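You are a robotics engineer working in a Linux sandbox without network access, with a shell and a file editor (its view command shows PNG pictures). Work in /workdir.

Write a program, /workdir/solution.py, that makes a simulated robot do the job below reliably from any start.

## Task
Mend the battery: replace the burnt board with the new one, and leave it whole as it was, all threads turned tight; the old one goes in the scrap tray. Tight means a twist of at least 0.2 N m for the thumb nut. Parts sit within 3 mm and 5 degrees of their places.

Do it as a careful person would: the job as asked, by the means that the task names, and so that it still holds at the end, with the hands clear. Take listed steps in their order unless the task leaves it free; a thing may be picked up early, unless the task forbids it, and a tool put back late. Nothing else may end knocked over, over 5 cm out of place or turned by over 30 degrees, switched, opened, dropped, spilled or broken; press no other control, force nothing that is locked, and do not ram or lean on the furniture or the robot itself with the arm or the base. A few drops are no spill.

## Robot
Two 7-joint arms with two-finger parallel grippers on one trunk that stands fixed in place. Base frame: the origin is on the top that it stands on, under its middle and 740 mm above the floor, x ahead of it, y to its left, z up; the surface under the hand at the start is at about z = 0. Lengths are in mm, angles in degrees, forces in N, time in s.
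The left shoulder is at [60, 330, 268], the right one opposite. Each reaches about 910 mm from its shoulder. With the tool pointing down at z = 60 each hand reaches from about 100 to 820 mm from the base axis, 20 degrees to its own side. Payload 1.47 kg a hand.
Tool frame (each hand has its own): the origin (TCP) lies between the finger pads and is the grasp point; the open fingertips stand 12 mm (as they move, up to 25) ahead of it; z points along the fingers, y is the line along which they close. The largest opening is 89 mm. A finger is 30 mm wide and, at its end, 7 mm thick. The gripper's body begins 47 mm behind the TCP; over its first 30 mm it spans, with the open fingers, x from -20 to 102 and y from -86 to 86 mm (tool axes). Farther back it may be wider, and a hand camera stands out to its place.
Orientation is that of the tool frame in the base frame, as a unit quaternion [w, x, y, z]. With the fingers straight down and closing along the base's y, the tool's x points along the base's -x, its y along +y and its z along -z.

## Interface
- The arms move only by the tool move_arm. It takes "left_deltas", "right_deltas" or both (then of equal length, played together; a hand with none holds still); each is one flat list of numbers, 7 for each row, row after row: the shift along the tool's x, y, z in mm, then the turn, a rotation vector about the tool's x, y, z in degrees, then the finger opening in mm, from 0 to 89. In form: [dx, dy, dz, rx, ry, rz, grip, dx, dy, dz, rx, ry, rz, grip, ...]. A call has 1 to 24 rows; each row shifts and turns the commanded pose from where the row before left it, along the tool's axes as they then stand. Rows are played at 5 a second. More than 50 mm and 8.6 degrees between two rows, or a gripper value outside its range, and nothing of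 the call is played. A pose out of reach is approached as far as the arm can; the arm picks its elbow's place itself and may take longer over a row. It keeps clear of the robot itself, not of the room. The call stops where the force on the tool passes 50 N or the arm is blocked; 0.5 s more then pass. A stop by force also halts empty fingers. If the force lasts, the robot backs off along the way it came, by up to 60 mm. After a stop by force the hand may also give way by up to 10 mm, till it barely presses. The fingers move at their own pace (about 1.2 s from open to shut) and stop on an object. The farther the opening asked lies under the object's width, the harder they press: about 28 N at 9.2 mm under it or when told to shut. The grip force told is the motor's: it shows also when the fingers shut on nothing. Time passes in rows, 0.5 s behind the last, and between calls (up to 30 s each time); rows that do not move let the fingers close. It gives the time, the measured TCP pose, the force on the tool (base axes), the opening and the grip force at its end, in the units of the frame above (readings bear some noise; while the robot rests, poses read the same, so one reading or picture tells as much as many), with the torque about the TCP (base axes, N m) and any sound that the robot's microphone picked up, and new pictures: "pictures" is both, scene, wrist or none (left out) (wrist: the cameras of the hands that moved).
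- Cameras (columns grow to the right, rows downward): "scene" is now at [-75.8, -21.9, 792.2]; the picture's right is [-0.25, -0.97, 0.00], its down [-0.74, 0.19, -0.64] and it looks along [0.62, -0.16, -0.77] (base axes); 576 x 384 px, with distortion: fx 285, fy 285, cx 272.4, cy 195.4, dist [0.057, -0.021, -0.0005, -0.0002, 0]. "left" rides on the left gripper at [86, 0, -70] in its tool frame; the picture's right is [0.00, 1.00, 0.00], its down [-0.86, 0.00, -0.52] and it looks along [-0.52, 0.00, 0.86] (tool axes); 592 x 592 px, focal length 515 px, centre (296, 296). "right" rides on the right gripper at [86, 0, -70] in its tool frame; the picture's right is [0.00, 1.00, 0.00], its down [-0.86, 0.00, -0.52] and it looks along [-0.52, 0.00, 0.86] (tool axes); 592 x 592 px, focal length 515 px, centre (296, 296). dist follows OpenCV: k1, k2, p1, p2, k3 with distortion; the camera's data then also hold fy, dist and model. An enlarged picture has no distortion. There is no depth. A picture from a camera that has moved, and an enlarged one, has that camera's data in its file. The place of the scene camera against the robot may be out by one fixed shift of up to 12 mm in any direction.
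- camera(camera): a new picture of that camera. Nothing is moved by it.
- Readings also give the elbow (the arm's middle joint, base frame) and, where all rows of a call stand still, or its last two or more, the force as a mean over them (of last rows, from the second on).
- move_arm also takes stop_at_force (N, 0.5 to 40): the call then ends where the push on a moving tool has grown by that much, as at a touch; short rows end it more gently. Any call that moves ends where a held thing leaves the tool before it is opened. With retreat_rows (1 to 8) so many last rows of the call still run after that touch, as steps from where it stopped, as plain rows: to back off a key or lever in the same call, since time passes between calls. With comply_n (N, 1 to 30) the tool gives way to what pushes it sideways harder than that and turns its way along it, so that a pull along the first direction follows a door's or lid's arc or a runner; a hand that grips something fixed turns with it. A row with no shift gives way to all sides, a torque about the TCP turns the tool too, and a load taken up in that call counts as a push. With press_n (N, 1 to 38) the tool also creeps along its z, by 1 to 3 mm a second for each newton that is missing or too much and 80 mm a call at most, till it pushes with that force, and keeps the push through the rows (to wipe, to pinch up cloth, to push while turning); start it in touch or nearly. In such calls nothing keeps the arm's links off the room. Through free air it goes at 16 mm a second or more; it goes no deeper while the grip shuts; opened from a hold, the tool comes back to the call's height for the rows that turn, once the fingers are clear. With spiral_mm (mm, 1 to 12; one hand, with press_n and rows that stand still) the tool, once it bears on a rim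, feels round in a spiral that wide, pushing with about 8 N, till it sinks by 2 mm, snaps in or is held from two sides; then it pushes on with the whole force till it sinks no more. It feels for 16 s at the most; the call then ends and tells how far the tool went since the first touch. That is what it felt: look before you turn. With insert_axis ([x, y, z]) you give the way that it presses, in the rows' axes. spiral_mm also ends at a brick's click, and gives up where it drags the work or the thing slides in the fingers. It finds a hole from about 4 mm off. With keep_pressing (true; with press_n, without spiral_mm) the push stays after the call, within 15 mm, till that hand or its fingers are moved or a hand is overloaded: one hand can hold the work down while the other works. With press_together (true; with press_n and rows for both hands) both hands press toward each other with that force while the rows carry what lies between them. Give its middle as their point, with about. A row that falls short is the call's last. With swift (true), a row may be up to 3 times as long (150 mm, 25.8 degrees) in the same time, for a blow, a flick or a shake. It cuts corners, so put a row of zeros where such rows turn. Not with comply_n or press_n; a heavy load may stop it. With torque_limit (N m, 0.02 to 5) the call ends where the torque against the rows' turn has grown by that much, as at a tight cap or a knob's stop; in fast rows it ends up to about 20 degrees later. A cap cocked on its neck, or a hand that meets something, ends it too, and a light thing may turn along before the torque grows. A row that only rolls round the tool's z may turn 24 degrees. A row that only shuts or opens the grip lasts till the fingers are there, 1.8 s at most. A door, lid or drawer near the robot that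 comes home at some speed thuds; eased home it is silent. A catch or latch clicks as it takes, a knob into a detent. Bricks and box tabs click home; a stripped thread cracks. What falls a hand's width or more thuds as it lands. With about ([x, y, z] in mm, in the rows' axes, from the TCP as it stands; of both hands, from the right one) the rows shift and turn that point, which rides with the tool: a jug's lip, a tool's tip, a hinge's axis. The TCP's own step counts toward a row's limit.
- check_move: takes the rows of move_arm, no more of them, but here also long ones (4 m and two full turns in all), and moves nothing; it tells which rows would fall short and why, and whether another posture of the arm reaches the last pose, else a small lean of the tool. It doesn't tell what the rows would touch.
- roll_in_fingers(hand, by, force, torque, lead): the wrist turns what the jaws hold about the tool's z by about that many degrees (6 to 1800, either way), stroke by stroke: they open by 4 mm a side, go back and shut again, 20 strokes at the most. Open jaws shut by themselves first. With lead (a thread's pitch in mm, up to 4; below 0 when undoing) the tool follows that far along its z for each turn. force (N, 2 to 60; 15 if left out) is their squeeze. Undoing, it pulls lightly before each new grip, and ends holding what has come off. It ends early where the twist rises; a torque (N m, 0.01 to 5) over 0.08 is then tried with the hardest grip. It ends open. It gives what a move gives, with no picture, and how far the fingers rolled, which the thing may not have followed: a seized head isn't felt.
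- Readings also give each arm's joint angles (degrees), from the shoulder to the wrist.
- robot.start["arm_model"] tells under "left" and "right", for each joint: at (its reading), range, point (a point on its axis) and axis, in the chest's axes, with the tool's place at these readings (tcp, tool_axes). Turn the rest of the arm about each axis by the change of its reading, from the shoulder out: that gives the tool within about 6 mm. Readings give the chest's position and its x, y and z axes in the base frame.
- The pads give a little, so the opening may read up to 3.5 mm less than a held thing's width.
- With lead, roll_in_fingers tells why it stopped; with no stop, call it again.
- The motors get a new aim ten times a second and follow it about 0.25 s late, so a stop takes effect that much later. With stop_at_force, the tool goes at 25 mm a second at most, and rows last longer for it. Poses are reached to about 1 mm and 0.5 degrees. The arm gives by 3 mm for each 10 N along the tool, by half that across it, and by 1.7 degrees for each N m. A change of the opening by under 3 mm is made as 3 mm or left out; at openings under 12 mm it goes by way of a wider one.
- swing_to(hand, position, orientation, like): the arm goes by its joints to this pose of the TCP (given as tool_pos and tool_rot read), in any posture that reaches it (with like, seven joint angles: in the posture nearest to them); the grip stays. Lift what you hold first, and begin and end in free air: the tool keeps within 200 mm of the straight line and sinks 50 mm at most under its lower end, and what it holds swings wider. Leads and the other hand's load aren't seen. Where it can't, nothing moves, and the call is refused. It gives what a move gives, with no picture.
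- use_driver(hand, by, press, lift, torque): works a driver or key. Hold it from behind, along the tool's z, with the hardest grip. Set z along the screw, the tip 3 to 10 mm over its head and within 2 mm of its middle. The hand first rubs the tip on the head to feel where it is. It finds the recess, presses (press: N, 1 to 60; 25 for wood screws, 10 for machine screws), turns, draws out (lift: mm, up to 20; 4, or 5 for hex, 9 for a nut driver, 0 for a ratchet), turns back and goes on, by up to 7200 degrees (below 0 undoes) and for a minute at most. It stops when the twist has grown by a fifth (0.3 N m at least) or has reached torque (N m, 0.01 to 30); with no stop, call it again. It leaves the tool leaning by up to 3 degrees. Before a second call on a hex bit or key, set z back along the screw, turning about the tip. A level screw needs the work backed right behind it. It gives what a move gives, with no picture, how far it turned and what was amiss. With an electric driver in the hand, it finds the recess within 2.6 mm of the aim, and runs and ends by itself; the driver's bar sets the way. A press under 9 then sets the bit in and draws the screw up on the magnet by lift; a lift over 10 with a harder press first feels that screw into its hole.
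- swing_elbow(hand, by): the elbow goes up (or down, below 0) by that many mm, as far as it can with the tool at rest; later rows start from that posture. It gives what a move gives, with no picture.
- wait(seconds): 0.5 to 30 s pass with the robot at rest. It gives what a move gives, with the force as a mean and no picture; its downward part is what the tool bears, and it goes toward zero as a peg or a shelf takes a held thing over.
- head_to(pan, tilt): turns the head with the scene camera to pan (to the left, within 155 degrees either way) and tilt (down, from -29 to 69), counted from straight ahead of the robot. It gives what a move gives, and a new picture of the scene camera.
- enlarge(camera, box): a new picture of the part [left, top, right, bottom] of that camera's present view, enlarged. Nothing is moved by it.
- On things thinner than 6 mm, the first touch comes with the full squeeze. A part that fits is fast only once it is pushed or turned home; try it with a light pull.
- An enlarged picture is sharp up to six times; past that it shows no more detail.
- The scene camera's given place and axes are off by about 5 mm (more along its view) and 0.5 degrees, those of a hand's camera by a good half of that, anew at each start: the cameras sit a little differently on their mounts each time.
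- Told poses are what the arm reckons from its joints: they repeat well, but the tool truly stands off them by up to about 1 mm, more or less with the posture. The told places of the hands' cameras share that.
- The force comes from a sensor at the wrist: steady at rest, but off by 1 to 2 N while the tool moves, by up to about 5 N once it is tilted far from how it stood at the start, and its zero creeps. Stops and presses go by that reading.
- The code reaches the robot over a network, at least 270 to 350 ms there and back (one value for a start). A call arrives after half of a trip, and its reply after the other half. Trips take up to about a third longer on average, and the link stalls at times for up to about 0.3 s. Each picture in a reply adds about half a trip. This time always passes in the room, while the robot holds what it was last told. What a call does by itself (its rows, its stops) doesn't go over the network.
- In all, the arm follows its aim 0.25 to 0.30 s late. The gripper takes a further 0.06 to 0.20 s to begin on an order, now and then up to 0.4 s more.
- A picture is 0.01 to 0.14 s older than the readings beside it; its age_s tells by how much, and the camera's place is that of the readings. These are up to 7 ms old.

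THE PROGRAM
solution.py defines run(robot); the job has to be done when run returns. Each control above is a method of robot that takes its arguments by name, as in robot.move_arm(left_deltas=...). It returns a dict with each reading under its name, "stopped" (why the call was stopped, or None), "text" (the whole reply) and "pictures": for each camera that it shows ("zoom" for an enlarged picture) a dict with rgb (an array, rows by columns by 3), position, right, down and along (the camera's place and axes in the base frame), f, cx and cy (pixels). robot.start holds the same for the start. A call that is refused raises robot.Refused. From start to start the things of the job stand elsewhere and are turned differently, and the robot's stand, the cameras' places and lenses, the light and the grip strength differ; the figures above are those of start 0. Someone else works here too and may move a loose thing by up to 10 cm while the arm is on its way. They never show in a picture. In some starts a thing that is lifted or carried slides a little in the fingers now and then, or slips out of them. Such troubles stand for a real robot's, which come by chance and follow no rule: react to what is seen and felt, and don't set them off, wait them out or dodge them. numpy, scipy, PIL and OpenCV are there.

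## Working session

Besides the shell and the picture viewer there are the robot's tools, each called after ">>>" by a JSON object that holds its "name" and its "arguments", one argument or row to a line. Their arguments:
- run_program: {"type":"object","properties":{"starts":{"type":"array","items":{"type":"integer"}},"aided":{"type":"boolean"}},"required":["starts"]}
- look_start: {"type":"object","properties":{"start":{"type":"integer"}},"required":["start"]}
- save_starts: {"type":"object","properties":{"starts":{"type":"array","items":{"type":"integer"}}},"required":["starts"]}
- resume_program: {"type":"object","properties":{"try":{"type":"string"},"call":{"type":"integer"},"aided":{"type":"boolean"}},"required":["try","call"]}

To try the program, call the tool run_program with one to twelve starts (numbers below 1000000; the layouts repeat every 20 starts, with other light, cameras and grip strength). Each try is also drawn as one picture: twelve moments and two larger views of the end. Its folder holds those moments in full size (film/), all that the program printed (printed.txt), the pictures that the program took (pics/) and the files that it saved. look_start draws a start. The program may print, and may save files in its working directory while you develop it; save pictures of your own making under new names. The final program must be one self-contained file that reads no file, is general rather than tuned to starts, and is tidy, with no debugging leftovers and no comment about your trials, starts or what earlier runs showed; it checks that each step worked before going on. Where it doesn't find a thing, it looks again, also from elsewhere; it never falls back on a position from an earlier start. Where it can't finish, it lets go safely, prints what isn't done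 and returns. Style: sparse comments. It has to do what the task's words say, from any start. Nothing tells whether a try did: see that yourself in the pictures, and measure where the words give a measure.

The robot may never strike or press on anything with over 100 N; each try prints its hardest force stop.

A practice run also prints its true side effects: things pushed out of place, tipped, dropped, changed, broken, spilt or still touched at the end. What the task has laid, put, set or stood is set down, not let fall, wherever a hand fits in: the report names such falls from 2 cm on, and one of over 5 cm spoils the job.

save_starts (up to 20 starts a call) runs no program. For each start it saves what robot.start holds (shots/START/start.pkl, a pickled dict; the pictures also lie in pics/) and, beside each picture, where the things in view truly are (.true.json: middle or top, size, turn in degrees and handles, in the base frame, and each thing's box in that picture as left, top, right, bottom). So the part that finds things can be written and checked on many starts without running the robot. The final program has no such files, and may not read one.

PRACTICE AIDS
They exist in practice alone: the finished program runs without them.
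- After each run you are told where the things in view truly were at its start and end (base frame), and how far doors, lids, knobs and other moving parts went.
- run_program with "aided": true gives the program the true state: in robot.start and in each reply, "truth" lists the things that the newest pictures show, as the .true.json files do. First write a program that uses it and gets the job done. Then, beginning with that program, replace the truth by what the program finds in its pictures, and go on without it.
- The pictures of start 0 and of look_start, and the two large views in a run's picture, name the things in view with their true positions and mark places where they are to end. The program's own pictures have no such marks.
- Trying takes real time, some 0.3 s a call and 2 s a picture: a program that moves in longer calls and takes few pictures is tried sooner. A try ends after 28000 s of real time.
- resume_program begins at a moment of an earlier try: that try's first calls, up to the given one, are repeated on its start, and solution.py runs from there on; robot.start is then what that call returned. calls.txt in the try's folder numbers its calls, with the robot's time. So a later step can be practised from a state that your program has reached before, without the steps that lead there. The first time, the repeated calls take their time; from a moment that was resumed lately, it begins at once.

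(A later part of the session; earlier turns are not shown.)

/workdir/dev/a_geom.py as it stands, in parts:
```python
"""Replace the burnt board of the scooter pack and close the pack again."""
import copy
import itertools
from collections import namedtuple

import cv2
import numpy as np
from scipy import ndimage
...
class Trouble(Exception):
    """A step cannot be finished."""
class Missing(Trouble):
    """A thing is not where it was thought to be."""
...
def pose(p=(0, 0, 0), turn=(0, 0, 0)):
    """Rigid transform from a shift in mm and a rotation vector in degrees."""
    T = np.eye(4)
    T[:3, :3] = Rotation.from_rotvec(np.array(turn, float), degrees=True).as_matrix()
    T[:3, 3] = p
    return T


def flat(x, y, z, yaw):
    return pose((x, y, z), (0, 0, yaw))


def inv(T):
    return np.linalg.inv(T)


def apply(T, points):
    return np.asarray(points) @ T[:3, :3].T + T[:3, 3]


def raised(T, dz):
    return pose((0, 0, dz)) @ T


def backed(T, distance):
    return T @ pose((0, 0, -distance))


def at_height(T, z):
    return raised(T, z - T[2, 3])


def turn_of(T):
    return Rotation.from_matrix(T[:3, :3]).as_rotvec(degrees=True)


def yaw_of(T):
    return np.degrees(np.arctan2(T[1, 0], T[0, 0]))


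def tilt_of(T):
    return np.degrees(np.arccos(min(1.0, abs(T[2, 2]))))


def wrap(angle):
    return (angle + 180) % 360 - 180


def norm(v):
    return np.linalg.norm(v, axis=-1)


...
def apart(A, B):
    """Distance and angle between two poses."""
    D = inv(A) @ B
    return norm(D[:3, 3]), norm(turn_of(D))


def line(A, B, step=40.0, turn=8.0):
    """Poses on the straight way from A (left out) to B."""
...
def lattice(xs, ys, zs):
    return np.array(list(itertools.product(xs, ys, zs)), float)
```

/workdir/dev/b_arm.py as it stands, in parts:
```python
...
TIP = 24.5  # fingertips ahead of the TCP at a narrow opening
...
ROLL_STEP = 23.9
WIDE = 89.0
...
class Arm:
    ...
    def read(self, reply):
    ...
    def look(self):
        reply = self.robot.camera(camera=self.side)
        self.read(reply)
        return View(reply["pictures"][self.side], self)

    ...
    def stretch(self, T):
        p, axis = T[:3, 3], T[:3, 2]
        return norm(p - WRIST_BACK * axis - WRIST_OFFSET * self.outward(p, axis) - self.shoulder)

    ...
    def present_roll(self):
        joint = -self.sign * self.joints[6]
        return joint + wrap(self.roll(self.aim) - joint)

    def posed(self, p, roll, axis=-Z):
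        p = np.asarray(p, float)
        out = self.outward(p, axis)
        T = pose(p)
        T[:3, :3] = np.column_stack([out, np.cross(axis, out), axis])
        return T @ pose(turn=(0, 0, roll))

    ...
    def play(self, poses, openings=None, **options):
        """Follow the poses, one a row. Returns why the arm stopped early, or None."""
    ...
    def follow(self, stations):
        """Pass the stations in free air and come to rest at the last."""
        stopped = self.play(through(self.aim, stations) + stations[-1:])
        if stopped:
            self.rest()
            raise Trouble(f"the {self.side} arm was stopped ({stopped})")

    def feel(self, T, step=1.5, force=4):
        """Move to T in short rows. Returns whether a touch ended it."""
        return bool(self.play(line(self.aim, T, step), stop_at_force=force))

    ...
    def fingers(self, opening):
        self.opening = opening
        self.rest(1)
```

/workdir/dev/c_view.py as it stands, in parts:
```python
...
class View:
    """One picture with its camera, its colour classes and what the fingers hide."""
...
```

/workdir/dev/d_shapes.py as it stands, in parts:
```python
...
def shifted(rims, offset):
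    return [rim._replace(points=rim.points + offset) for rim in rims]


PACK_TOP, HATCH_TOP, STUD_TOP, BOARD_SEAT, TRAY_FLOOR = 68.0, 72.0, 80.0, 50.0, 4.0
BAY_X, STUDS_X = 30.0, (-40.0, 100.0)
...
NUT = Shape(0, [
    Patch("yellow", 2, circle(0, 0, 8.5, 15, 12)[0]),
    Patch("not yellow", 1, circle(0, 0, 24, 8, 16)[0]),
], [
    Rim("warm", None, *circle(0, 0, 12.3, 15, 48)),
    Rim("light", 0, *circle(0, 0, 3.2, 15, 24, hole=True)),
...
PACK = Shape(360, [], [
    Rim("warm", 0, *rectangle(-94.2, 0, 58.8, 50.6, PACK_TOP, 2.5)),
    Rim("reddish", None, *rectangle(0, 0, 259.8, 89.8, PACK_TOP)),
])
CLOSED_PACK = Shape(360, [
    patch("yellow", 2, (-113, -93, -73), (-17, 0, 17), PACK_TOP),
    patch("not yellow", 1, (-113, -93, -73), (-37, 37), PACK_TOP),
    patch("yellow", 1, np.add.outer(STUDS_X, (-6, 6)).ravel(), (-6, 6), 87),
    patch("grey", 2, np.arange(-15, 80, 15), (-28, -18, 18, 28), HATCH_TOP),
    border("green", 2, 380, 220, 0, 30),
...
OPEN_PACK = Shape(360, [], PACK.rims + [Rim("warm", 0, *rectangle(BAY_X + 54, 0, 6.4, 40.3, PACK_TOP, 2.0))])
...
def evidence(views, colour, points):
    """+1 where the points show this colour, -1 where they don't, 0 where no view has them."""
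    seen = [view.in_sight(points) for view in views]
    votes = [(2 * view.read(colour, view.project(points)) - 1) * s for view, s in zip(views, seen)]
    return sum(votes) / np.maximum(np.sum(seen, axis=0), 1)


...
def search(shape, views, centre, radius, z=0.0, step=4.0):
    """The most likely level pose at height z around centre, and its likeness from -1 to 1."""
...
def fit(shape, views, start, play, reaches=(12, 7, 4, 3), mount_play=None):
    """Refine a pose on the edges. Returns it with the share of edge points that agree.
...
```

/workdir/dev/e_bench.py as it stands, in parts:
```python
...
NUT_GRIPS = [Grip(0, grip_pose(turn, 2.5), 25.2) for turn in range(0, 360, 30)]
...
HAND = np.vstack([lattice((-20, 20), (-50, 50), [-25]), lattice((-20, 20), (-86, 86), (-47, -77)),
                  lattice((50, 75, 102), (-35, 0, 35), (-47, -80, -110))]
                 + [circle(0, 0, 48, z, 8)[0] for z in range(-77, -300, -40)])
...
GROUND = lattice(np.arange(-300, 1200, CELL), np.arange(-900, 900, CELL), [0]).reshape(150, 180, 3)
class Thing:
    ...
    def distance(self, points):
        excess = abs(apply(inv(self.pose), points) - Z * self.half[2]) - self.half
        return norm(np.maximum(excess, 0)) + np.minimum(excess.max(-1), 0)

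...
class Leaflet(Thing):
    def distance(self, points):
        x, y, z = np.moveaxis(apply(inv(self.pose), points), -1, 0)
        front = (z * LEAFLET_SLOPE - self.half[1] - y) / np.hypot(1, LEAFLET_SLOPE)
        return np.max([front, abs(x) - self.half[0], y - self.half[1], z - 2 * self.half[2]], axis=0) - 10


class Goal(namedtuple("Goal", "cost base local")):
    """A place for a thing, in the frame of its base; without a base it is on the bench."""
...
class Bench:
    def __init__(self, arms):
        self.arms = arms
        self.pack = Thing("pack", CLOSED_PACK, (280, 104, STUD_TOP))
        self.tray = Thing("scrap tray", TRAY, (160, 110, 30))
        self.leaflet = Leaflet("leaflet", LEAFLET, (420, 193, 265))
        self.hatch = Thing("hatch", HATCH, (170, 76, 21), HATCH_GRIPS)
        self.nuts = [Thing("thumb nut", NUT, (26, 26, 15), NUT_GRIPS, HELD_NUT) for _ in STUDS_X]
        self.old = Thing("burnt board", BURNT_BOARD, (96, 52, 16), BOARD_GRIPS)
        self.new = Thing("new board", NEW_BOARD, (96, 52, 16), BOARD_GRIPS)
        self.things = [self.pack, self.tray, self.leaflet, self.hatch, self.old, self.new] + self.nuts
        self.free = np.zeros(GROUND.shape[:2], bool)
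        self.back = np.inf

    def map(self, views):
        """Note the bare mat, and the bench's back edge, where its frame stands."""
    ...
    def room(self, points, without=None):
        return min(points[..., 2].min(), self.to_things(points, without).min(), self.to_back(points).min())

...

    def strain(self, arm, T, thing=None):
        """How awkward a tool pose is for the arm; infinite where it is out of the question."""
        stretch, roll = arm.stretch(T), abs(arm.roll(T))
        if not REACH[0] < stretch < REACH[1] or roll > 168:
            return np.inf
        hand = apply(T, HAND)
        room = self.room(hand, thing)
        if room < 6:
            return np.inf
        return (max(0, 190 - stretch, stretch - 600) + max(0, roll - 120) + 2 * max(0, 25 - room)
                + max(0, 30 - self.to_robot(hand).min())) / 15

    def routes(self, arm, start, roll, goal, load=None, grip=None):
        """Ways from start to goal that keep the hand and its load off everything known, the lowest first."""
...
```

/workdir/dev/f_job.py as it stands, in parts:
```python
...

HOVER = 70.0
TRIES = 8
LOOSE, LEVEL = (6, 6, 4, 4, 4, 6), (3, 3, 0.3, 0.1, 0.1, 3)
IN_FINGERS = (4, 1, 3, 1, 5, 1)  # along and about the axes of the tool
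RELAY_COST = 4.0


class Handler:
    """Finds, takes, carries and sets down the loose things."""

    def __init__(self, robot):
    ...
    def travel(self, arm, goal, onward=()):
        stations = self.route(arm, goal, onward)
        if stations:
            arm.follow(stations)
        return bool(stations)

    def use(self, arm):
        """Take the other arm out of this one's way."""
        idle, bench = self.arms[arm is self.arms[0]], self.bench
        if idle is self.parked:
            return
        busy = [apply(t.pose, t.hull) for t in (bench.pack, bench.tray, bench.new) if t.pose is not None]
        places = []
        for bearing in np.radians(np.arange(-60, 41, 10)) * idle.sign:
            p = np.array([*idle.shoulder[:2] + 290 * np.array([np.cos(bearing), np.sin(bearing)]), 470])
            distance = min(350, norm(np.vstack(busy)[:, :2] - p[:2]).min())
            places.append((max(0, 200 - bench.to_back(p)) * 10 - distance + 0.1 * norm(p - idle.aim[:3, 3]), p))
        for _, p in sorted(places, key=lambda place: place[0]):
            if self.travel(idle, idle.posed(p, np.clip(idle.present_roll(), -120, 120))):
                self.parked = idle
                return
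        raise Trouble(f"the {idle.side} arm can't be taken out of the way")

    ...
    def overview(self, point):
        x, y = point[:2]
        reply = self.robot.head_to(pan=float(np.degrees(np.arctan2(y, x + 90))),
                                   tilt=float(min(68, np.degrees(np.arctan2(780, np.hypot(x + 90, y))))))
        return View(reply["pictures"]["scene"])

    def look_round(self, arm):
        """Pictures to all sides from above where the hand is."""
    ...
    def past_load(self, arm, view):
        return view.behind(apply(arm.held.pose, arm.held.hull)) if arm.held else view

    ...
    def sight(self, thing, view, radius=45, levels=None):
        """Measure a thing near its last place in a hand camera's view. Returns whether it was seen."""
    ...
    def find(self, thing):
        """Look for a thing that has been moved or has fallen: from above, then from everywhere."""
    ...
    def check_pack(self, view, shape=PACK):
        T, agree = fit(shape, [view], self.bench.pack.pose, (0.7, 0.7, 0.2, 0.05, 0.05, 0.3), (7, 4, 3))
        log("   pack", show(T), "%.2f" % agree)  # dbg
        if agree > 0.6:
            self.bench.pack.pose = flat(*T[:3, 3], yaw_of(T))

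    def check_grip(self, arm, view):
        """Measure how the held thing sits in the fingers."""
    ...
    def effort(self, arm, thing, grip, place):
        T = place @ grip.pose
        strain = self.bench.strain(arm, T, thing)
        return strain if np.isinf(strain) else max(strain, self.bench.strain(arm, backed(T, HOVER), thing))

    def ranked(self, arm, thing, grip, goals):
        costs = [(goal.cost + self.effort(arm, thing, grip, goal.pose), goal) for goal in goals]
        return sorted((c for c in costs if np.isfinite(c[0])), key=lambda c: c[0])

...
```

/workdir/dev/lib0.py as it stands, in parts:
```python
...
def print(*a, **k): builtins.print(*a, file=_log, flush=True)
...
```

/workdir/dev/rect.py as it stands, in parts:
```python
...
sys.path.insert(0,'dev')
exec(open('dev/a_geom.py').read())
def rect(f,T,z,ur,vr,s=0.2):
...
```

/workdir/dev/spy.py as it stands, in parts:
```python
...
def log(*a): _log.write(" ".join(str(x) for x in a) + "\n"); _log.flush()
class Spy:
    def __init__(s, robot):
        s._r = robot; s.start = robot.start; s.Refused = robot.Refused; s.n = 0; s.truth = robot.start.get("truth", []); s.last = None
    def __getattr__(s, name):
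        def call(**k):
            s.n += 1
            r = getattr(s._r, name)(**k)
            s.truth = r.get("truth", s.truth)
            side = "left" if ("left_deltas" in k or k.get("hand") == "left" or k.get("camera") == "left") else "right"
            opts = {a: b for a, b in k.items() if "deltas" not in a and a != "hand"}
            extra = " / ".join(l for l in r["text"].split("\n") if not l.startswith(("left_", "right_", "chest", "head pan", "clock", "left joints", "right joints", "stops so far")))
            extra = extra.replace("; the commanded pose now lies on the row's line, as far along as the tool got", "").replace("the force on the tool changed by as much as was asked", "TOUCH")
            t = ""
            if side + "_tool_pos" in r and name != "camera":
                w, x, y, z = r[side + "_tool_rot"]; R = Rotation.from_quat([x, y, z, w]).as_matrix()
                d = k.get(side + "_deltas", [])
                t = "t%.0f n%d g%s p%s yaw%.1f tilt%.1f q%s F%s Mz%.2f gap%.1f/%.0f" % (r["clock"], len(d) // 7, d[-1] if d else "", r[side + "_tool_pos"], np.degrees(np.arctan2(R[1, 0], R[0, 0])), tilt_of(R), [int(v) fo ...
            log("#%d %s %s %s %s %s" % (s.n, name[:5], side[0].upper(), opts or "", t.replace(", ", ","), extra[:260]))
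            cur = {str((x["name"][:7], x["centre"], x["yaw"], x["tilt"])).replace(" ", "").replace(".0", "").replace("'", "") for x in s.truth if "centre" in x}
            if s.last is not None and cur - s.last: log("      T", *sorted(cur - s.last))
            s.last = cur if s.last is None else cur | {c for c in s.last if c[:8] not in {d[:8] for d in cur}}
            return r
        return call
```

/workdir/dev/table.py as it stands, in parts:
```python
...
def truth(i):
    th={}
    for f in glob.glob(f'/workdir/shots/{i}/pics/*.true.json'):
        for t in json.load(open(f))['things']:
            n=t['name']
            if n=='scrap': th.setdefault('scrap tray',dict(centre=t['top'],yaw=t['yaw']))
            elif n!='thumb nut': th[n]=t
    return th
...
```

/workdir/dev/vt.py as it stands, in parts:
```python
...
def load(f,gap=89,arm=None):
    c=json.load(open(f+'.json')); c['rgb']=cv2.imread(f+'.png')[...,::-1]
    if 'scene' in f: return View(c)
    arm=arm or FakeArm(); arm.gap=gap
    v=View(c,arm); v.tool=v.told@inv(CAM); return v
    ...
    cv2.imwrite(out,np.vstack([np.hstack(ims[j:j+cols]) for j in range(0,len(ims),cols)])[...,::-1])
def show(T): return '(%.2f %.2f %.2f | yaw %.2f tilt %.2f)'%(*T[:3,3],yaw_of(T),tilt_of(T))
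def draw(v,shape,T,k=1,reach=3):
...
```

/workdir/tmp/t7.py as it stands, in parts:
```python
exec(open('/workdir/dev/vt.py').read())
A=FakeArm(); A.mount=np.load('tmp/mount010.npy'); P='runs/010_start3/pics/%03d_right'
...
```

```bash
cd /workdir; python3 - <<'E'
s=open('dev/f_job.py').read()
s=s[:s.index('    def ranked(self')]+'''    def ranked(self, arm, thing, grip, goals, keep):
        """The goals that are easiest with this grip, as (cost, goal)."""
        best = []
        for goal in sorted(goals, key=by_cost):
            if len(best) == keep and goal.cost >= best[-1][0]:
                break
            cost = goal.cost + self.effort(arm, thing, grip, goal.pose)
            if np.isfinite(cost):
                best = sorted(best + [(cost, goal)], key=by_cost)[:keep]
        return best

    def holds(self, thing, goals):
        """Arms and grips fit for these goals: only the main hand works in the pack, and upright."""
        exact = goals[0].base is self.bench.pack
        return [(grip.cost + 2 * (arm is not self.main), arm, grip) for arm in self.arms for grip in thing.grips
                if not exact or (arm is self.main and grip.cost == 0)]

    def ways(self, thing, goals):
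        in_pack = self.bench.pack.distance(thing.pose[:3, 3]) < 0
        ways = []
        for cost, arm, grip in self.holds(thing, goals) if goals else ():
            cost += self.effort(arm, thing, grip, thing.pose)
            if np.isfinite(cost) and (arm is self.main or not in_pack):
                ways += [Way(cost + more, arm, grip, goal, goals)
                         for more, goal in self.ranked(arm, thing, grip, goals, 2)]
        return sorted(ways, key=by_cost)

    def stopovers(self, thing, goals):
        """Spots on the mat from which a new grip brings the thing to one of the goals."""
        ends = sorted(((cost + more, arm, grip) for cost, arm, grip in self.holds(thing, goals)
                       for more, _ in self.ranked(arm, thing, grip, goals, 1)), key=by_cost)[:4]
        spots = [spot._replace(cost=spot.cost + RELAY_COST + min(
            (cost + self.effort(arm, thing, grip, spot.pose) for cost, arm, grip in ends), default=np.inf))
            for spot in self.bench.spots(thing)]
        return sorted((spot for spot in spots if np.isfinite(spot.cost)), key=by_cost)[:80]

    def approach(self, thing, goals):
        """Choose a way that the arm can follow to its end, and go above the thing."""
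        ways = self.ways(thing, goals)
        if goals[0].base and not (ways and ways[0].cost < RELAY_COST and self.start_on(thing, ways[0])):
            ways = sorted(ways + self.ways(thing, self.stopovers(thing, goals)), key=by_cost)
        elif goals[0].base:
            return ways[0]
        for arm in dict.fromkeys(way.arm for way in ways):
            for way in [way for way in ways if way.arm is arm][:30]:
                if self.start_on(thing, way):
                    return way
        raise Trouble(f"no hand can bring the {thing.name} to its place")

    def start_on(self, thing, way):
        arm, first, last = way.arm, thing.pose @ way.grip.pose, way.goal.pose @ way.grip.pose
        log("   way", thing.name, arm.side, "%.1f" % way.cost, "grip %.0f/%.0f" % (yaw_of(way.grip.pose), tilt_of(way.grip.pose)), show(way.goal.pose), "rolls %.0f %.0f stretch %.0f %.0f" % (arm.roll(first), arm.roll(last), arm.stretch(first), arm.stretch(last)))  # dbg
        carried = next(self.bench.routes(arm, raised(first, LIFT), arm.roll(first), backed(last, HOVER),
                                         thing, way.grip), None)
        if carried is None:
            return False
        self.use(arm)
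        arm.opening = 60.0
        return self.travel(arm, backed(first, HOVER), [first] + carried + [last])

    # ---- taking and setting down

    def opening_for(self, thing, grip):
        return grip.width + (7 if thing.pose[2, 3] > 20 and thing.half[2] == 8 else 14)

    def take(self, thing, goals):
        for _ in range(TRIES):
            way = self.approach(thing, goals)
            arm, grip, expected = way.arm, way.grip, thing.pose
            if not self.sight(thing, arm.look()):
                raise Missing(thing)
            shift, turn = apart(expected, thing.pose)
            if shift < 15 and turn < 8:
                break
        T = thing.pose @ grip.pose
        arm.opening = self.opening_for(thing, grip)
        arm.follow([backed(T, 36)])
        blocked = arm.feel(T, 4, 8)
        if not blocked:
            arm.fingers(max(0, grip.width - 12))
        if blocked or abs(arm.gap - grip.width) > 2.5:
            arm.fingers(self.opening_for(thing, grip))
            arm.follow([backed(arm.aim, HOVER)])
            raise Missing(thing)
        arm.held, arm.grip = thing, grip
        if arm.feel(raised(T, 20), 4, 12):
            arm.feel(T)
            self.let_go(arm)
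            raise Missing(thing)
        arm.follow([raised(T, LIFT)])
        return way

    def let_go(self, arm):
        thing, arm.held = arm.held, None
        arm.fingers(self.opening_for(thing, arm.grip))
        arm.follow([backed(arm.aim, HOVER)])

    def bring_over(self, arm, goals):
        """Carry the held thing above the easiest goal, and measure both there."""
        thing, bench = arm.held, self.bench
        for _ in range(TRIES):
            for _, goal in self.ranked(arm, thing, arm.grip, goals, 12):
                T = goal.pose @ arm.grip.pose
                if self.travel(arm, backed(T, HOVER), [T]):
                    break
            else:
                return None
            view, expected = arm.look(), goal.pose
            self.check_grip(arm, view)
            view = self.past_load(arm, view)
            if goal.base is bench.pack:
                self.check_pack(view, OPEN_PACK if thing is bench.new else PACK)
            elif goal.base and not self.sight(goal.base, view):
                self.find(goal.base)
                continue
            elif not goal.base and bench.occupied(thing, goal.pose, view):
                goals = [other for other in goals if apart(other.pose, goal.pose)[0] > 50]
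                continue
            if apart(expected, goal.pose)[0] < 20:
                return goal
        return None

    def put(self, arm, goals):
        """Set the held thing down at a goal. Returns whether it is seen to lie there."""
        thing, goal = arm.held, self.bring_over(arm, goals)
        if goal is None:
            return False
        exact = goal.base is self.bench.pack
        for shift in NUDGES[:7 if exact else 1]:
            T = goal.pose @ pose(shift) @ arm.grip.pose
            arm.follow([raised(T, 30 if goal.base else 12)])
            arm.feel(raised(T, -3))
            height = thing.pose[2, 3] - goal.pose[2, 3]
            log("   put", thing.name, shift, "height %.2f" % height)  # dbg
            if height < (2.0 if exact else 5.0):
                break
            arm.follow([raised(T, 30)])
            self.check_grip(arm, arm.look())
        else:
            arm.follow([raised(arm.aim, 40)])
            self.bench.block(goal.pose)
            return False
        self.let_go(arm)
        arm.fingers(60.0)
        view = arm.look()
        if not self.sight(thing, view):
            raise Missing(thing)
        if exact:
            self.check_pack(view, OPEN_PACK if thing is self.bench.new else PACK)
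        shift, turn = apart(goal.pose, thing.pose)
        return shift < 2.2 and turn < 2.5 if exact else shift < 15

    def carry(self, thing, goals=None, setter=None):
        """Bring a thing to one of the goals, or else aside, whatever happens to it on the way."""
        for _ in range(TRIES):
            try:
                final = goals or self.bench.spots(thing)
                arm, targets = next((arm for arm in self.arms if arm.held is thing), None), final
                if not arm:
                    way = self.take(thing, final)
                    arm, targets = way.arm, way.goals
                if targets is not final:
                    self.put(arm, targets)
                elif (setter or self.put)(arm, targets):
                    return
                if arm.held and goals:
                    self.put(arm, self.bench.spots(thing))
            except Missing as missing:
                log("   MISSING", missing.thing.name)  # dbg
                self.find(missing.thing)
        raise Trouble(f"the {thing.name} doesn't stay in the fingers or doesn't go to its place")


# ---------------------------------------------------------------- the job

NUT_GRIP_Z = HATCH_TOP + 2.5 + TIP
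NUT_OPEN, NUT_SHUT = 36.0, 13.0
THREAD_START = 77.0  # height of a nut that has sunk onto its stud
PITCH = 1.0
TIGHT = 0.225


class Job(Handler):
    def __init__(self, robot):
        super().__init__(robot)
        self.seat = flat(BAY_X, 0, BOARD_SEAT, 0)
        self.lid = flat(BAY_X, 0, PACK_TOP, 0)
        self.rolls = {}

    def steps(self):
        bench = self.bench
        nuts = list(zip(bench.nuts, STUDS_X))
        return [
            ("find the things", self.survey),
            ("measure the pack", self.measure_pack),
            *[("take off a thumb nut", partial(self.remove_nut, *nut)) for nut in nuts],
            ("take off the hatch", partial(self.carry, bench.hatch)),
            ("put the burnt board in the scrap tray", self.scrap_board),
            ("fit the new board", partial(self.carry, bench.new, [Goal(0, bench.pack, self.seat)])),
            ("fit the hatch", partial(self.carry, bench.hatch, [Goal(0, bench.pack, self.lid)])),
            *[("screw a thumb nut on tight", partial(self.fit_nut, *nut)) for nut in nuts],
            ("check the closed pack", self.inspect),
        ]

    def scrap_goals(self):
        return [Goal(abs(turn) / 15, self.bench.tray, flat(0, 0, TRAY_FLOOR, end + turn))
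                for end in (0, 180) for turn in (0, -20, 20)]

    def survey(self):
        bench, start = self.bench, self.robot.start["pictures"]
        views = [View(start[arm.side], arm) for arm in self.arms] + [View(start["scene"]), self.overview((380, 0))]
        for arm in self.arms:
            arm.follow([at_height(arm.aim, max(arm.aim[2, 3], 370))])
        sought = [bench.pack, bench.leaflet, bench.tray, bench.new]
        for arm in [None] + self.arms:
            if arm:
                views += self.look_round(arm) + [self.overview((380, 150 * arm.sign))]
            sought = [thing for thing in sought if not self.spot(thing, views)]
            if not sought:
                break
        else:
            raise Missing(sought[0])
        bench.map(views)
        log("   back", bench.back)  # dbg
        self.lay_out_pack()
        self.main = min(self.arms, key=self.burden)

    def lay_out_pack(self):
        bench = self.bench
        bench.hatch.pose, bench.old.pose = bench.pack.pose @ self.lid, bench.pack.pose @ self.seat
        for nut, x in zip(bench.nuts, STUDS_X):
            nut.pose = bench.pack.pose @ flat(x, 0, HATCH_TOP, 0)

    def burden(self, arm):
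        """How hard the job is with this arm as the main one."""
        bench, self.main = self.bench, arm
        burden = sum(2 * bench.strain(arm, arm.posed([*nut.pose[:2, 3], NUT_GRIP_Z], 0)) for nut in bench.nuts)
        for thing, goals in ((bench.old, self.scrap_goals()), (bench.new, [Goal(0, bench.pack, self.seat)])):
            burden += min([way.cost for way in self.ways(thing, goals)] + [2 * RELAY_COST])
        log("   burden", arm.side, burden)  # dbg
        return burden

    def measure_pack(self):
        """Find the pack's pose and the hand camera's true mounting from views all round."""
        arm, pack, views = self.main, self.bench.pack, []
        self.use(arm)
        arm.opening = WIDE
        side = np.sign(arm.present_roll() or 1)
        for x, z, roll in ((10, 290, 110), (-50, 180, 105), (110, 180, 35), (-30, 180, -35), (90, 180, -105),
                           (30, 220, -70), (30, 220, 0), (30, 220, 70)):
            if len(views) < 5 and self.travel(arm, arm.posed(apply(pack.pose, (x, 0, z)), roll * side)):
                views.append(arm.look())
        if len(views) < 3:
            raise Trouble("the hand doesn't get over the pack")
        T, _ = search(CLOSED_PACK, views[:1], pack.pose[:2, 3], 60, 0.0, 2.5)
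        T, _ = fit(CLOSED_PACK, views[:1], T, (8, 8, 4, 1, 1, 3), (16, 10, 6))
        T, agree = fit(CLOSED_PACK, views, flat(*T[:2, 3], 0, yaw_of(T)), (8, 8, 0.3, 0.05, 0.05, 3),
                       (30, 20, 12, 7, 4, 3), (4, 4, 4, 0.7, 0.7, 0.7))
        log("   calibrated", show(T), "%.2f" % agree, arm.mount[:3, 3], turn_of(arm.mount))  # dbg
        if agree < 0.6:
            raise Trouble("the pack doesn't look as it should")
        pack.pose = flat(*T[:3, 3], yaw_of(T))
        self.lay_out_pack()
        self.bench.map(views)

    def scrap_board(self):
        self.carry(self.bench.old, self.scrap_goals())

    # ---- thumb nuts

    def over_stud(self, x, z, roll):
        return self.main.posed(apply(self.bench.pack.pose, (x, 0, z)), roll)

    def choose_rolls(self, x):
        """Go above a stud and choose the widest stroke that the wrist can make there."""
        arm = self.main
        for low, rows in ((-120, 10), (-150, 10), (-90, 10), (-95, 8), (-145, 6), (0, 6), (-70, 6), (-140, 4), (45, 4)):
            rolls = low + ROLL_STEP * np.arange(rows + 1)
            stroke = [self.over_stud(x, NUT_GRIP_Z, roll) for roll in rolls[::-1]]
            if (min(self.bench.room(apply(T, HAND)) for T in stroke) > 15
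                    and self.travel(arm, raised(stroke[0], HOVER), stroke)):
                self.rolls[x] = rolls
                return rolls
        raise Trouble("there is no room to turn a thumb nut")

    def grasp_nut(self, x, roll):
        arm = self.main
        arm.opening = NUT_OPEN
        arm.follow([self.over_stud(x, NUT_GRIP_Z + 22, roll)])
        if arm.feel(self.over_stud(x, NUT_GRIP_Z, roll), 4, 8):
            raise Trouble("the fingers don't get round a thumb nut")

    def held_fast(self, T, zero):
        """Whether the thread holds the gripped nut back when the hand is drawn up from T."""
        self.main.play([raised(T, 2.6)] * 3)
        return self.main.force[2] - zero < -2.5

    def unscrew(self, nut, x):
        arm = self.main
        self.use(arm)
        rolls = self.choose_rolls(x)
        self.check_pack(arm.look(), CLOSED_PACK._replace(rims=PACK.rims + shifted(NUT.rims, (x, 0, HATCH_TOP))))
        self.grasp_nut(x, rolls[-1])
        lead, zero, z = PITCH * np.ptp(rolls) / 360, arm.force[2], NUT_GRIP_Z
        for stroke in range(int(14 * PITCH / lead)):
            poses = [self.over_stud(x, z, roll) for roll in rolls]
            back = poses[:1] + poses if stroke else []
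            openings = [arm.opening] + [NUT_OPEN] * len(poses) if stroke else []
            openings += [NUT_SHUT if stroke > 1 else 0.0] * (len(poses) + 1)
            stopped = arm.play(back + poses[::-1] + [raised(poses[0], 2.6)], openings)
            if stopped or abs(arm.gap - NUT_GRIPS[0].width) > 2.5:
                raise Trouble("a thumb nut can't be turned")
            z = min(z + lead, NUT_GRIP_Z + 6.5)
            if arm.force[2] - zero > -2.5 and not arm.feel(raised(arm.aim, 8), 2, 5):
                arm.held, arm.grip = nut, NUT_GRIPS[0]
                nut.pose = arm.tool @ inv(arm.grip.pose)
                return
        raise Trouble("a thumb nut doesn't come off")

    def remove_nut(self, nut, x):
        self.unscrew(nut, x)
        self.carry(nut)

    def fit_nut(self, nut, x):
        goals = [Goal(0, self.bench.pack, flat(x, 0, THREAD_START, yaw)) for yaw in range(0, 360, 30)]
        self.carry(nut, goals, partial(self.screw_on, x))

    def start_thread(self, x, arm):
        """Set the held nut on its stud and turn it until the thread holds it."""
        nut, pack, rolls = arm.held, self.bench.pack, self.rolls[x]
        yaw = yaw_of(self.over_stud(x, NUT_GRIP_Z, rolls[0])) - yaw_of(arm.grip.pose) - yaw_of(pack.pose)
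        goal = self.bring_over(arm, [Goal(0, pack, flat(x, 0, THREAD_START, yaw))])
        if goal is None:
            return False
        for count, shift in enumerate(NUDGES[:1] + NUDGES):
            place = goal.pose @ pose(turn=(0, 0, yaw_of(arm.grip.pose))) @ pose(shift, (0, 0, -yaw_of(arm.grip.pose)))
            arm.follow([raised(place @ arm.grip.pose, 9)])
            if count < 2 or count % 3 == 0:
                self.check_grip(arm, arm.look())
                arm.follow([raised(place @ arm.grip.pose, 7)])
            zero = arm.force[2]
            arm.feel(raised(place @ arm.grip.pose, -2), 1.0)
            height = nut.pose[2, 3] - pack.pose[2, 3]
            log("   nut", shift, "height %.2f" % height)  # dbg
            if height < THREAD_START + 1.5:
                place = at_height(place, nut.pose[2, 3] - 0.8)
                helix = [place @ flat(0, 0, -PITCH * turn / 360, -turn) @ arm.grip.pose
                         for turn in np.arange(0, np.ptp(rolls), 8.2)]
                if not arm.play(helix, torque_limit=0.15) and self.held_fast(helix[-1], zero):
                    arm.play(helix[-1:])
                    return True
                arm.play(line(arm.aim, raised(arm.aim, 1)))
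                arm.follow([raised(T, 2) for T in helix[::-3] if wrap(arm.roll(T) - rolls[0] - 180) <= wrap(arm.present_roll() - rolls[0] - 180)] + [raised(helix[0], 2)])
        arm.follow([raised(arm.aim, 50)])
        return False

    def screw_on(self, x, arm, goals):
        nut, rolls = arm.held, self.rolls[x]
        if not self.start_thread(x, arm):
            return False
        arm.held = None
        arm.fingers(NUT_OPEN)
        lead, z = PITCH * np.ptp(rolls) / 360, NUT_GRIP_Z + 4.5
        arm.follow([self.over_stud(x, z, rolls[-1])])
        for stroke in range(int(10 * PITCH / lead)):
            poses = [self.over_stud(x, z, roll) for roll in rolls]
            arm.play(poses[::-1] + poses[:1], [NUT_OPEN] * len(poses) + [NUT_SHUT])
            if abs(arm.gap - NUT_GRIPS[0].width) > 2.5:
                arm.fingers(NUT_OPEN)
                arm.follow([raised(arm.aim, HOVER)])
                raise Missing(nut)
            if arm.play(poses[1:], torque_limit=0.15):
                break
            z = max(z - lead, NUT_GRIP_Z)
        log("   strokes", stroke + 2, "turns", (stroke + 2) * lead)  # dbg
        self.tighten(x)
        arm.follow([raised(arm.aim, 45)])
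        nut.pose = self.bench.pack.pose @ flat(x, 0, HATCH_TOP, 0)
        if not self.seated(nut, arm.look()):
            raise Trouble("a thumb nut is tight but doesn't sit on the hatch")
        return True

    def tighten(self, x):
        """Turn on in small steps with the hardest grip until the wrist feels the twist that is asked."""
        arm, rolls = self.main, self.rolls[x]
        for _ in range(5):
            arm.fingers(NUT_OPEN)
            first = np.clip(arm.present_roll() - 20, rolls[0], rolls[-1] - 60)
            arm.follow([self.over_stud(x, NUT_GRIP_Z, first)])
            zero, twists = arm.twist, []
            arm.fingers(0.0)
            for roll in first + np.arange(4, 60, 4):
                arm.play([self.over_stud(x, NUT_GRIP_Z, roll)])
                twists.append(arm.twist - zero)
            arm.fingers(NUT_OPEN)
            log("   twists", np.array(twists))  # dbg
            if max(twists) >= TIGHT:
                return
        raise Trouble("a thumb nut doesn't get tight")

    def seated(self, nut, view):
        T, agree = fit(NUT, [view], nut.pose, (0.2, 0.2, 4, 0.2, 0.2, 0.01), (16, 10, 6, 3))
        log("   seated", (inv(nut.pose) @ T)[:3, 3], "%.2f" % agree)  # dbg
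        return agree > 0.4 and apart(nut.pose, T)[0] < 2.5

    def inspect(self):
        arm, pack = self.main, self.bench.pack
        arm.opening = WIDE
        if self.travel(arm, arm.posed(apply(pack.pose, (BAY_X, 0, 290)), np.clip(arm.present_roll(), -110, 110))):
            _, agree = fit(CLOSED_PACK, [arm.look()], pack.pose, LEVEL)
            log("   closed", "%.2f" % agree)  # dbg
            if agree < 0.5:
                raise Trouble("the pack doesn't look whole")

    def withdraw(self):
        """Set down whatever is held and take the hands clear."""
        for arm in self.arms:
            with contextlib.suppress(Trouble, self.robot.Refused):
                if arm.held and not self.put(arm, self.bench.spots(arm.held)) and arm.held:
                    arm.feel(at_height(arm.aim, 20), 3)
                    self.let_go(arm)
            with contextlib.suppress(Trouble, self.robot.Refused):
                if not arm.held:
                    arm.fingers(max(arm.gap + 7, arm.opening) if arm.gap < 80 else WIDE)
                    arm.follow([at_height(arm.aim, max(arm.aim[2, 3], 250))])


def run(robot):
    robot = Spy(robot)  # dbg
    job = Job(robot)
    steps = job.steps()
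    for done, (name, step) in enumerate(steps):
        log("==", name)  # dbg
        try:
            step()
        except (Trouble, robot.Refused) as trouble:
            log(traceback.format_exc())  # dbg
            print(f"Stopped: {trouble}. Not done: " + "; ".join(name for name, _ in steps[done:]) + ".")
            break
    else:
        print("The new board is in, the pack is closed with both nuts tight, and the burnt board is in the tray.")
    job.withdraw()
'''
s=s.replace('''RELAY_COST = 4.0
''','''RELAY_COST = 4.0
NUDGES = [np.zeros(3)] + [radius * np.array([np.cos(angle), np.sin(angle), 0]) for radius in (1.4, 2.7)
                          for angle in np.radians((0, 180, 60, 240, 120, 300))]
Way = namedtuple("Way", "cost arm grip goal goals")
by_cost = itemgetter(0)
''').replace('HOVER = 70.0','HOVER, LIFT = 70.0, 55.0')
s=s.replace('sorted(places, key=lambda place: place[0])','sorted(places, key=by_cost)')
open('dev/f_job.py','w').write(s)

s=open('dev/e_bench.py').read()
s=s.replace('''    def strain(self''','''    def occupied(self, thing, T, view):
        points = apply(T, lattice(np.linspace(-1, 1, 9), np.linspace(-1, 1, 5), [0]) * (thing.half + 10))
        return (evidence([view], "green", points) < -0.5).sum() > 4

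    def block(self, T):
        self.free &= norm(GROUND - T[:3, 3]) > 30

    def strain(self''')
open('dev/e_bench.py','w').write(s)
s=open('dev/a_geom.py').read()
s=s.replace('import copy\n','import contextlib\nimport copy\n').replace('from collections import namedtuple\n','from collections import namedtuple\nfrom functools import partial\nfrom operator import itemgetter\n')
open('dev/a_geom.py','w').write(s)
s=open('dev/spy.py').read()
if 'def show' not in s: s=s.replace('class Spy:','import traceback\ndef show(T): return "(%.1f %.1f %.1f|%.1f %.1f)" % (*T[:3, 3], yaw_of(T), tilt_of(T))\nclass Spy:')
s=s.replace('''            log("#%d''','''            if name == "check_move": log("#%d check %s %s" % (s.n, side[0].upper(), "ok" if "fall short" not in r["text"] else extra[:330])); return r
            log("#%d''').replace('''            r = getattr(s._r, name)(**k)
''','''            try: r = getattr(s._r, name)(**k)
            except s.Refused as e: log("#%d %s REFUSED %s" % (s.n, name, str(e)[:200])); raise
''')
open('dev/spy.py','w').write(s)
E
cat > dev/build.sh <<'E'
#!/bin/bash
# build.sh dev [extra.py] | final
cd /workdir
if [ "$1" = final ]; then cat dev/a_geom.py dev/b_arm.py dev/c_view.py dev/d_shapes.py dev/e_bench.py dev/f_job.py | grep -v '# dbg$' > solution.py
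else cat dev/a_geom.py dev/spy.py dev/b_arm.py dev/c_view.py dev/d_shapes.py dev/e_bench.py dev/f_job.py $2 > solution.py; fi
python3 -m py_compile solution.py && wc -l solution.py
E
chmod +x dev/build.sh
cat > dev/fake.py <<'E'
"""kinematic stand-in robot to shake out code errors offline (start pictures only)"""
import sys,pickle,os,time
os.chdir('/workdir/tmp'); exec(compile(open('/workdir/solution.py').read(),'/workdir/solution.py','exec'))
sys.path.insert(0,'/workdir/dev'); from table import truth
for i in map(int,sys.argv[1:]):
    class R:
        start=pickle.load(open(f'/workdir/shots/{i}/start.pkl','rb')); Refused=KeyError
    log=lambda *a: None
    j=Job(R); b=j.bench; th=truth(i); t0=time.time()
    th.setdefault('new board',dict(centre=(230,520),yaw=20)); th.setdefault('scrap tray',dict(centre=(250,-420),yaw=-90)); th.setdefault('leaflet',dict(centre=(730,205),yaw=0))
    for t,n in ((b.pack,'scooter pack'),(b.tray,'scrap tray'),(b.new,'new board'),(b.leaflet,'leaflet')): t.pose=flat(*th[n]['centre'][:2],0,th[n]['yaw'])
    p=R.start['pictures']; b.map([View(p[a.side],a) for a in j.arms]+[View(p['scene'])]); j.lay_out_pack()
    bs=[j.burden(a) for a in j.arms]; j.main=j.arms[int(np.argmin(bs))]
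    print('S%d back %.0f'%(i,b.back),np.array(bs),j.main.side)
    def rep(thing,goals):
        w=j.ways(thing,goals)
        if goals[0].base and not (w and w[0].cost<RELAY_COST): w=sorted(w+j.ways(thing,j.stopovers(thing,goals)),key=by_cost)
        if not w: print('    NO WAY',thing.name); return
        w=w[0]; a=w.arm; f=thing.pose@w.grip.pose; l=w.goal.pose@w.grip.pose
        r=next(b.routes(a,raised(f,LIFT),a.roll(f),backed(l,HOVER),thing,w.grip),None)
        if thing in (b.old,b.new) or not r: print('    ',thing.name,a.side,'%.1f'%w.cost,'grip %.0f/%.0f'%(yaw_of(w.grip.pose),tilt_of(w.grip.pose)),show(w.goal.pose),'roll %.0f %.0f stretch %.0f %.0f'%(a.roll(f),a.roll(l),a.stretch(f),a.stretch(l)),'z',r and int(r[1][2,3]),'' if w.goals is goals else 'RELAY')
        thing.pose=w.goal.pose
        if w.goals is not goals: rep(thing,goals)
    for t in b.nuts+[b.hatch]: rep(t,b.spots(t))
    print('     aside',*[(inv(b.pack.pose)@t.pose)[:2,3].round() for t in b.nuts+[b.hatch]])
    rep(b.old,j.scrap_goals()); rep(b.new,[Goal(0,b.pack,j.seat)]); rep(b.hatch,[Goal(0,b.pack,j.lid)])
    print('     %.1fs'%(time.time()-t0))
E
dev/build.sh dev; python3 dev/fake.py $(seq 0 19)
```

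```text
1311 solution.py
S0 back 440 [11.07  8.82] right
     aside [   0. -110.] [  90. -110.] [  30. -230.]
     burnt board right 9.2 grip 0/35 (873.0 -109.0 4.0|27.0 0.0) roll 43 -18 stretch 397 640 z 137 
     new board right 0.2 grip 0/0 (570.0 -40.0 50.0|0.0 0.0) roll 4 30 stretch 271 514 z 148 
     1.6s
S1 back 460 [12.96 16.14] left
     hatch left 4.3 grip 0/0 (-60.0 -180.0 0.0|0.0 0.0) roll 16 -103 stretch 298 448 z None 
     aside [130. 110.] [ 40. 110.] [ 190. -220.]
     burnt board left 2.2 grip 90/0 (226.0 -312.0 4.0|-69.0 0.0) roll -74 -96 stretch 294 587 z 133 
     new board right 13.9 grip 90/0 (330.0 300.0 0.0|60.0 0.0) roll 4 -83 stretch 510 610 z 98 RELAY
     new board left 1.6 grip 0/0 (160.0 -20.0 50.0|-90.0 0.0) roll -66 16 stretch 196 294 z 148 
     hatch left 1.4 grip 0/0 (160.0 -20.0 68.0|-90.0 0.0) roll -103 16 stretch 448 298 z None 
     2.7s
S2 back 450 [11.69  5.22] right
     aside [-130. -110.] [-130.  130.] [-250.  100.]
     burnt board right 0.2 grip 180/0 (327.0 -346.0 4.0|-123.0 0.0) roll -38 -60 stretch 258 192 z 133 
     new board right 3.8 grip 0/0 (260.0 -70.0 50.0|-90.0 0.0) roll -8 142 stretch 511 258 z 148 
     2.4s
S3 back 460 [11.44  9.98] right
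     aside [-100.  130.] [-130. -110.] [-250.  100.]
     burnt board right 5.6 grip 90/15 (223.0 -388.0 4.0|-104.0 0.0) roll 47 -4 stretch 305 168 z 136 
     new board right 2.5 grip 0/0 (260.0 -70.0 50.0|-90.0 0.0) roll 34 142 stretch 499 259 z 148 
     3.5s
S4 back 470 [8.82 7.35] right
     aside [-110. -110.] [130. 130.] [-260.   10.]
     burnt board right 3.3 grip 180/0 (268.0 -262.0 4.0|101.0 0.0) roll -33 97 stretch 298 143 z 133 
     new board right 2.8 grip 180/0 (260.0 -20.0 50.0|-90.0 0.0) roll 63 -33 stretch 461 298 z 148 
     2.2s
S5 back 470 [11.06  8.82] right
     aside [   0. -110.] [  90. -110.] [ -30. -200.]
    NO WAY burnt board
     new board right 0.2 grip 0/0 (570.0 -40.0 50.0|0.0 0.0) roll -8 30 stretch 241 514 z 148 
     0.9s
S6 back 460 [8.82 8.82] left
     aside [ -10. -110.] [  80. -110.] [ -40. -200.]
     burnt board left 0.2 grip 180/0 (250.0 99.0 4.0|-146.0 0.0) roll -32 -85 stretch 480 223 z 133 
     new board left 13.6 grip -90/35 (360.0 -90.0 0.0|60.0 0.0) roll -48 -41 stretch 623 327 z 150 RELAY
     new board left 0.2 grip 180/0 (530.0 40.0 50.0|180.0 0.0) roll 66 -32 stretch 440 480 z 148 
     2.0s
S7 back 460 [12.33  9.9 ] right
     aside [-150. -110.] [-210.   70.] [-300.  100.]
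     burnt board right 6.2 grip 90/25 (214.0 -356.0 4.0|-96.0 0.0) roll 39 -2 stretch 309 197 z 137 
     new board right 1.3 grip 0/0 (260.0 -120.0 50.0|-90.0 0.0) roll -59 136 stretch 409 222 z 148 
     3.3s
S8 back 450 [4.62 8.61] left
     aside [  80. -110.] [-130.  130.] [-190.  220.]
     burnt board left 0.2 grip 0/0 (252.0 -303.0 4.0|-108.0 0.0) roll 27 35 stretch 376 586 z 133 
     new board left 3.2 grip 0/0 (260.0 -70.0 50.0|-90.0 0.0) roll -6 27 stretch 179 376 z 148 
     1.8s
S9 back 450 [11.09  8.64] right
     aside [   0. -110.] [  90. -110.] [ -30. -200.]
     burnt board right 4.1 grip 0/15 (806.0 -163.0 4.0|32.0 0.0) roll 33 -22 stretch 457 629 z 136 
     new board right 3.5 grip 180/0 (570.0 -40.0 50.0|0.0 0.0) roll 14 -150 stretch 171 514 z 148 
     2.0s
S10 back 450 [11.09 10.85] right
     aside [   0. -110.] [  90. -110.] [ -30. -200.]
     burnt board right 10.4 grip 0/35 (872.0 -102.0 4.0|16.0 0.0) roll 43 -1 stretch 397 638 z 137 
     new board right 2.2 grip 180/0 (570.0 -40.0 50.0|0.0 0.0) roll 16 -150 stretch 283 514 z 148 
     1.3s
S11 back 460 [12.84  9.93] right
     aside [  80. -110.] [200.  40.] [320. 100.]
     burnt board right 1.3 grip 180/0 (164.0 -11.0 4.0|-116.0 0.0) roll -20 8 stretch 522 260 z 133 
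     new board left 11.2 grip 0/0 (540.0 -60.0 0.0|-150.0 0.0) roll 28 111 stretch 179 543 z 350 RELAY
     new board right 0.2 grip 180/0 (260.0 230.0 50.0|-90.0 0.0) roll -1 -20 stretch 475 522 z 270 
     1.8s
S12 back 470 [10.97  9.36] right
     aside [-130. -110.] [-130.  130.] [-250.   40.]
     burnt board right 6.9 grip 90/25 (204.0 -313.0 4.0|-110.0 0.0) roll 45 17 stretch 337 179 z 137 
     new board right 0.7 grip 180/0 (260.0 -70.0 50.0|-90.0 0.0) roll 19 -38 stretch 390 259 z 148 
     3.2s
S13 back 460 [8.82 4.81] right
    NO WAY hatch
     aside [ -60. -110.] [-180.  100.] [30.  0.]
     burnt board right 4.0 grip 180/0 (272.0 -278.0 4.0|-69.0 0.0) roll -29 -97 stretch 341 143 z 133 
     new board right 0.8 grip 180/0 (260.0 30.0 50.0|-90.0 0.0) roll 8 -29 stretch 565 341 z 148 
     1.5s
S14 back 450 [ 8.82 10.68] left
     aside [ 150. -110.] [-180.  100.] [-300.  100.]
     burnt board left 0.2 grip 0/0 (250.0 -250.0 4.0|-82.0 0.0) roll 34 10 stretch 290 534 z 133 
     new board left 16.1 grip -90/25 (510.0 390.0 0.0|120.0 0.0) roll -1 -20 stretch 174 487 z 95 RELAY
     new board left 0.2 grip 0/0 (260.0 30.0 50.0|-90.0 0.0) roll -112 34 stretch 378 290 z 148 
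     2.7s
S15 back 460 [10.03  8.11] right
     aside [-130. -110.] [-190.  100.] [-280.  130.]
     burnt board right 4.2 grip 90/15 (260.0 -329.0 4.0|-99.0 0.0) roll 47 7 stretch 305 194 z 136 
     new board right 2.1 grip 180/0 (260.0 -70.0 50.0|-90.0 0.0) roll 51 -38 stretch 473 258 z 148 
     3.3s
S16 back 450 [13.35 10.62] right
     aside [   0. -110.] [ -90. -110.] [  90. -200.]
     burnt board right 7.4 grip 0/25 (832.0 -117.0 4.0|-1.0 0.0) roll 37 21 stretch 424 629 z 137 
     new board right 2.2 grip 180/0 (570.0 -40.0 50.0|0.0 0.0) roll -7 -150 stretch 340 514 z 148 
     2.1s
S17 back 480 [12.56  8.93] right
     aside [-200.  -20.] [-200. -110.] [340. 160.]
     burnt board right 3.3 grip 180/15 (250.0 -420.0 4.0|90.0 0.0) roll -44 52 stretch 237 172 z 150 
     new board right 0.8 grip 0/0 (260.0 -170.0 50.0|-90.0 0.0) roll 50 129 stretch 489 189 z 148 
     2.0s
S18 back 450 [10.66  9.36] right
     aside [  10. -110.] [  10. -200.] [280.  40.]
     burnt board right 0.7 grip 180/0 (152.0 -72.0 4.0|-86.0 0.0) roll -23 -24 stretch 430 198 z 133 
     new board right 17.4 grip -90/35 (-30.0 180.0 0.0|-90.0 0.0) roll -65 -97 stretch 618 438 z None RELAY
     new board right 1.7 grip 180/0 (260.0 130.0 50.0|-90.0 0.0) roll 10 -23 stretch 442 430 z 148 
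     1.7s
S19 back 470 [8.82 4.04] right
     aside [ -60. -110.] [-180.  100.] [360. 190.]
     burnt board right 2.2 grip 180/15 (262.0 -259.0 4.0|-123.0 0.0) roll -27 -30 stretch 403 197 z 136 
     new board right 0.7 grip 180/0 (260.0 30.0 50.0|-90.0 0.0) roll -27 -29 stretch 603 341 z 148 
     2.2s
```

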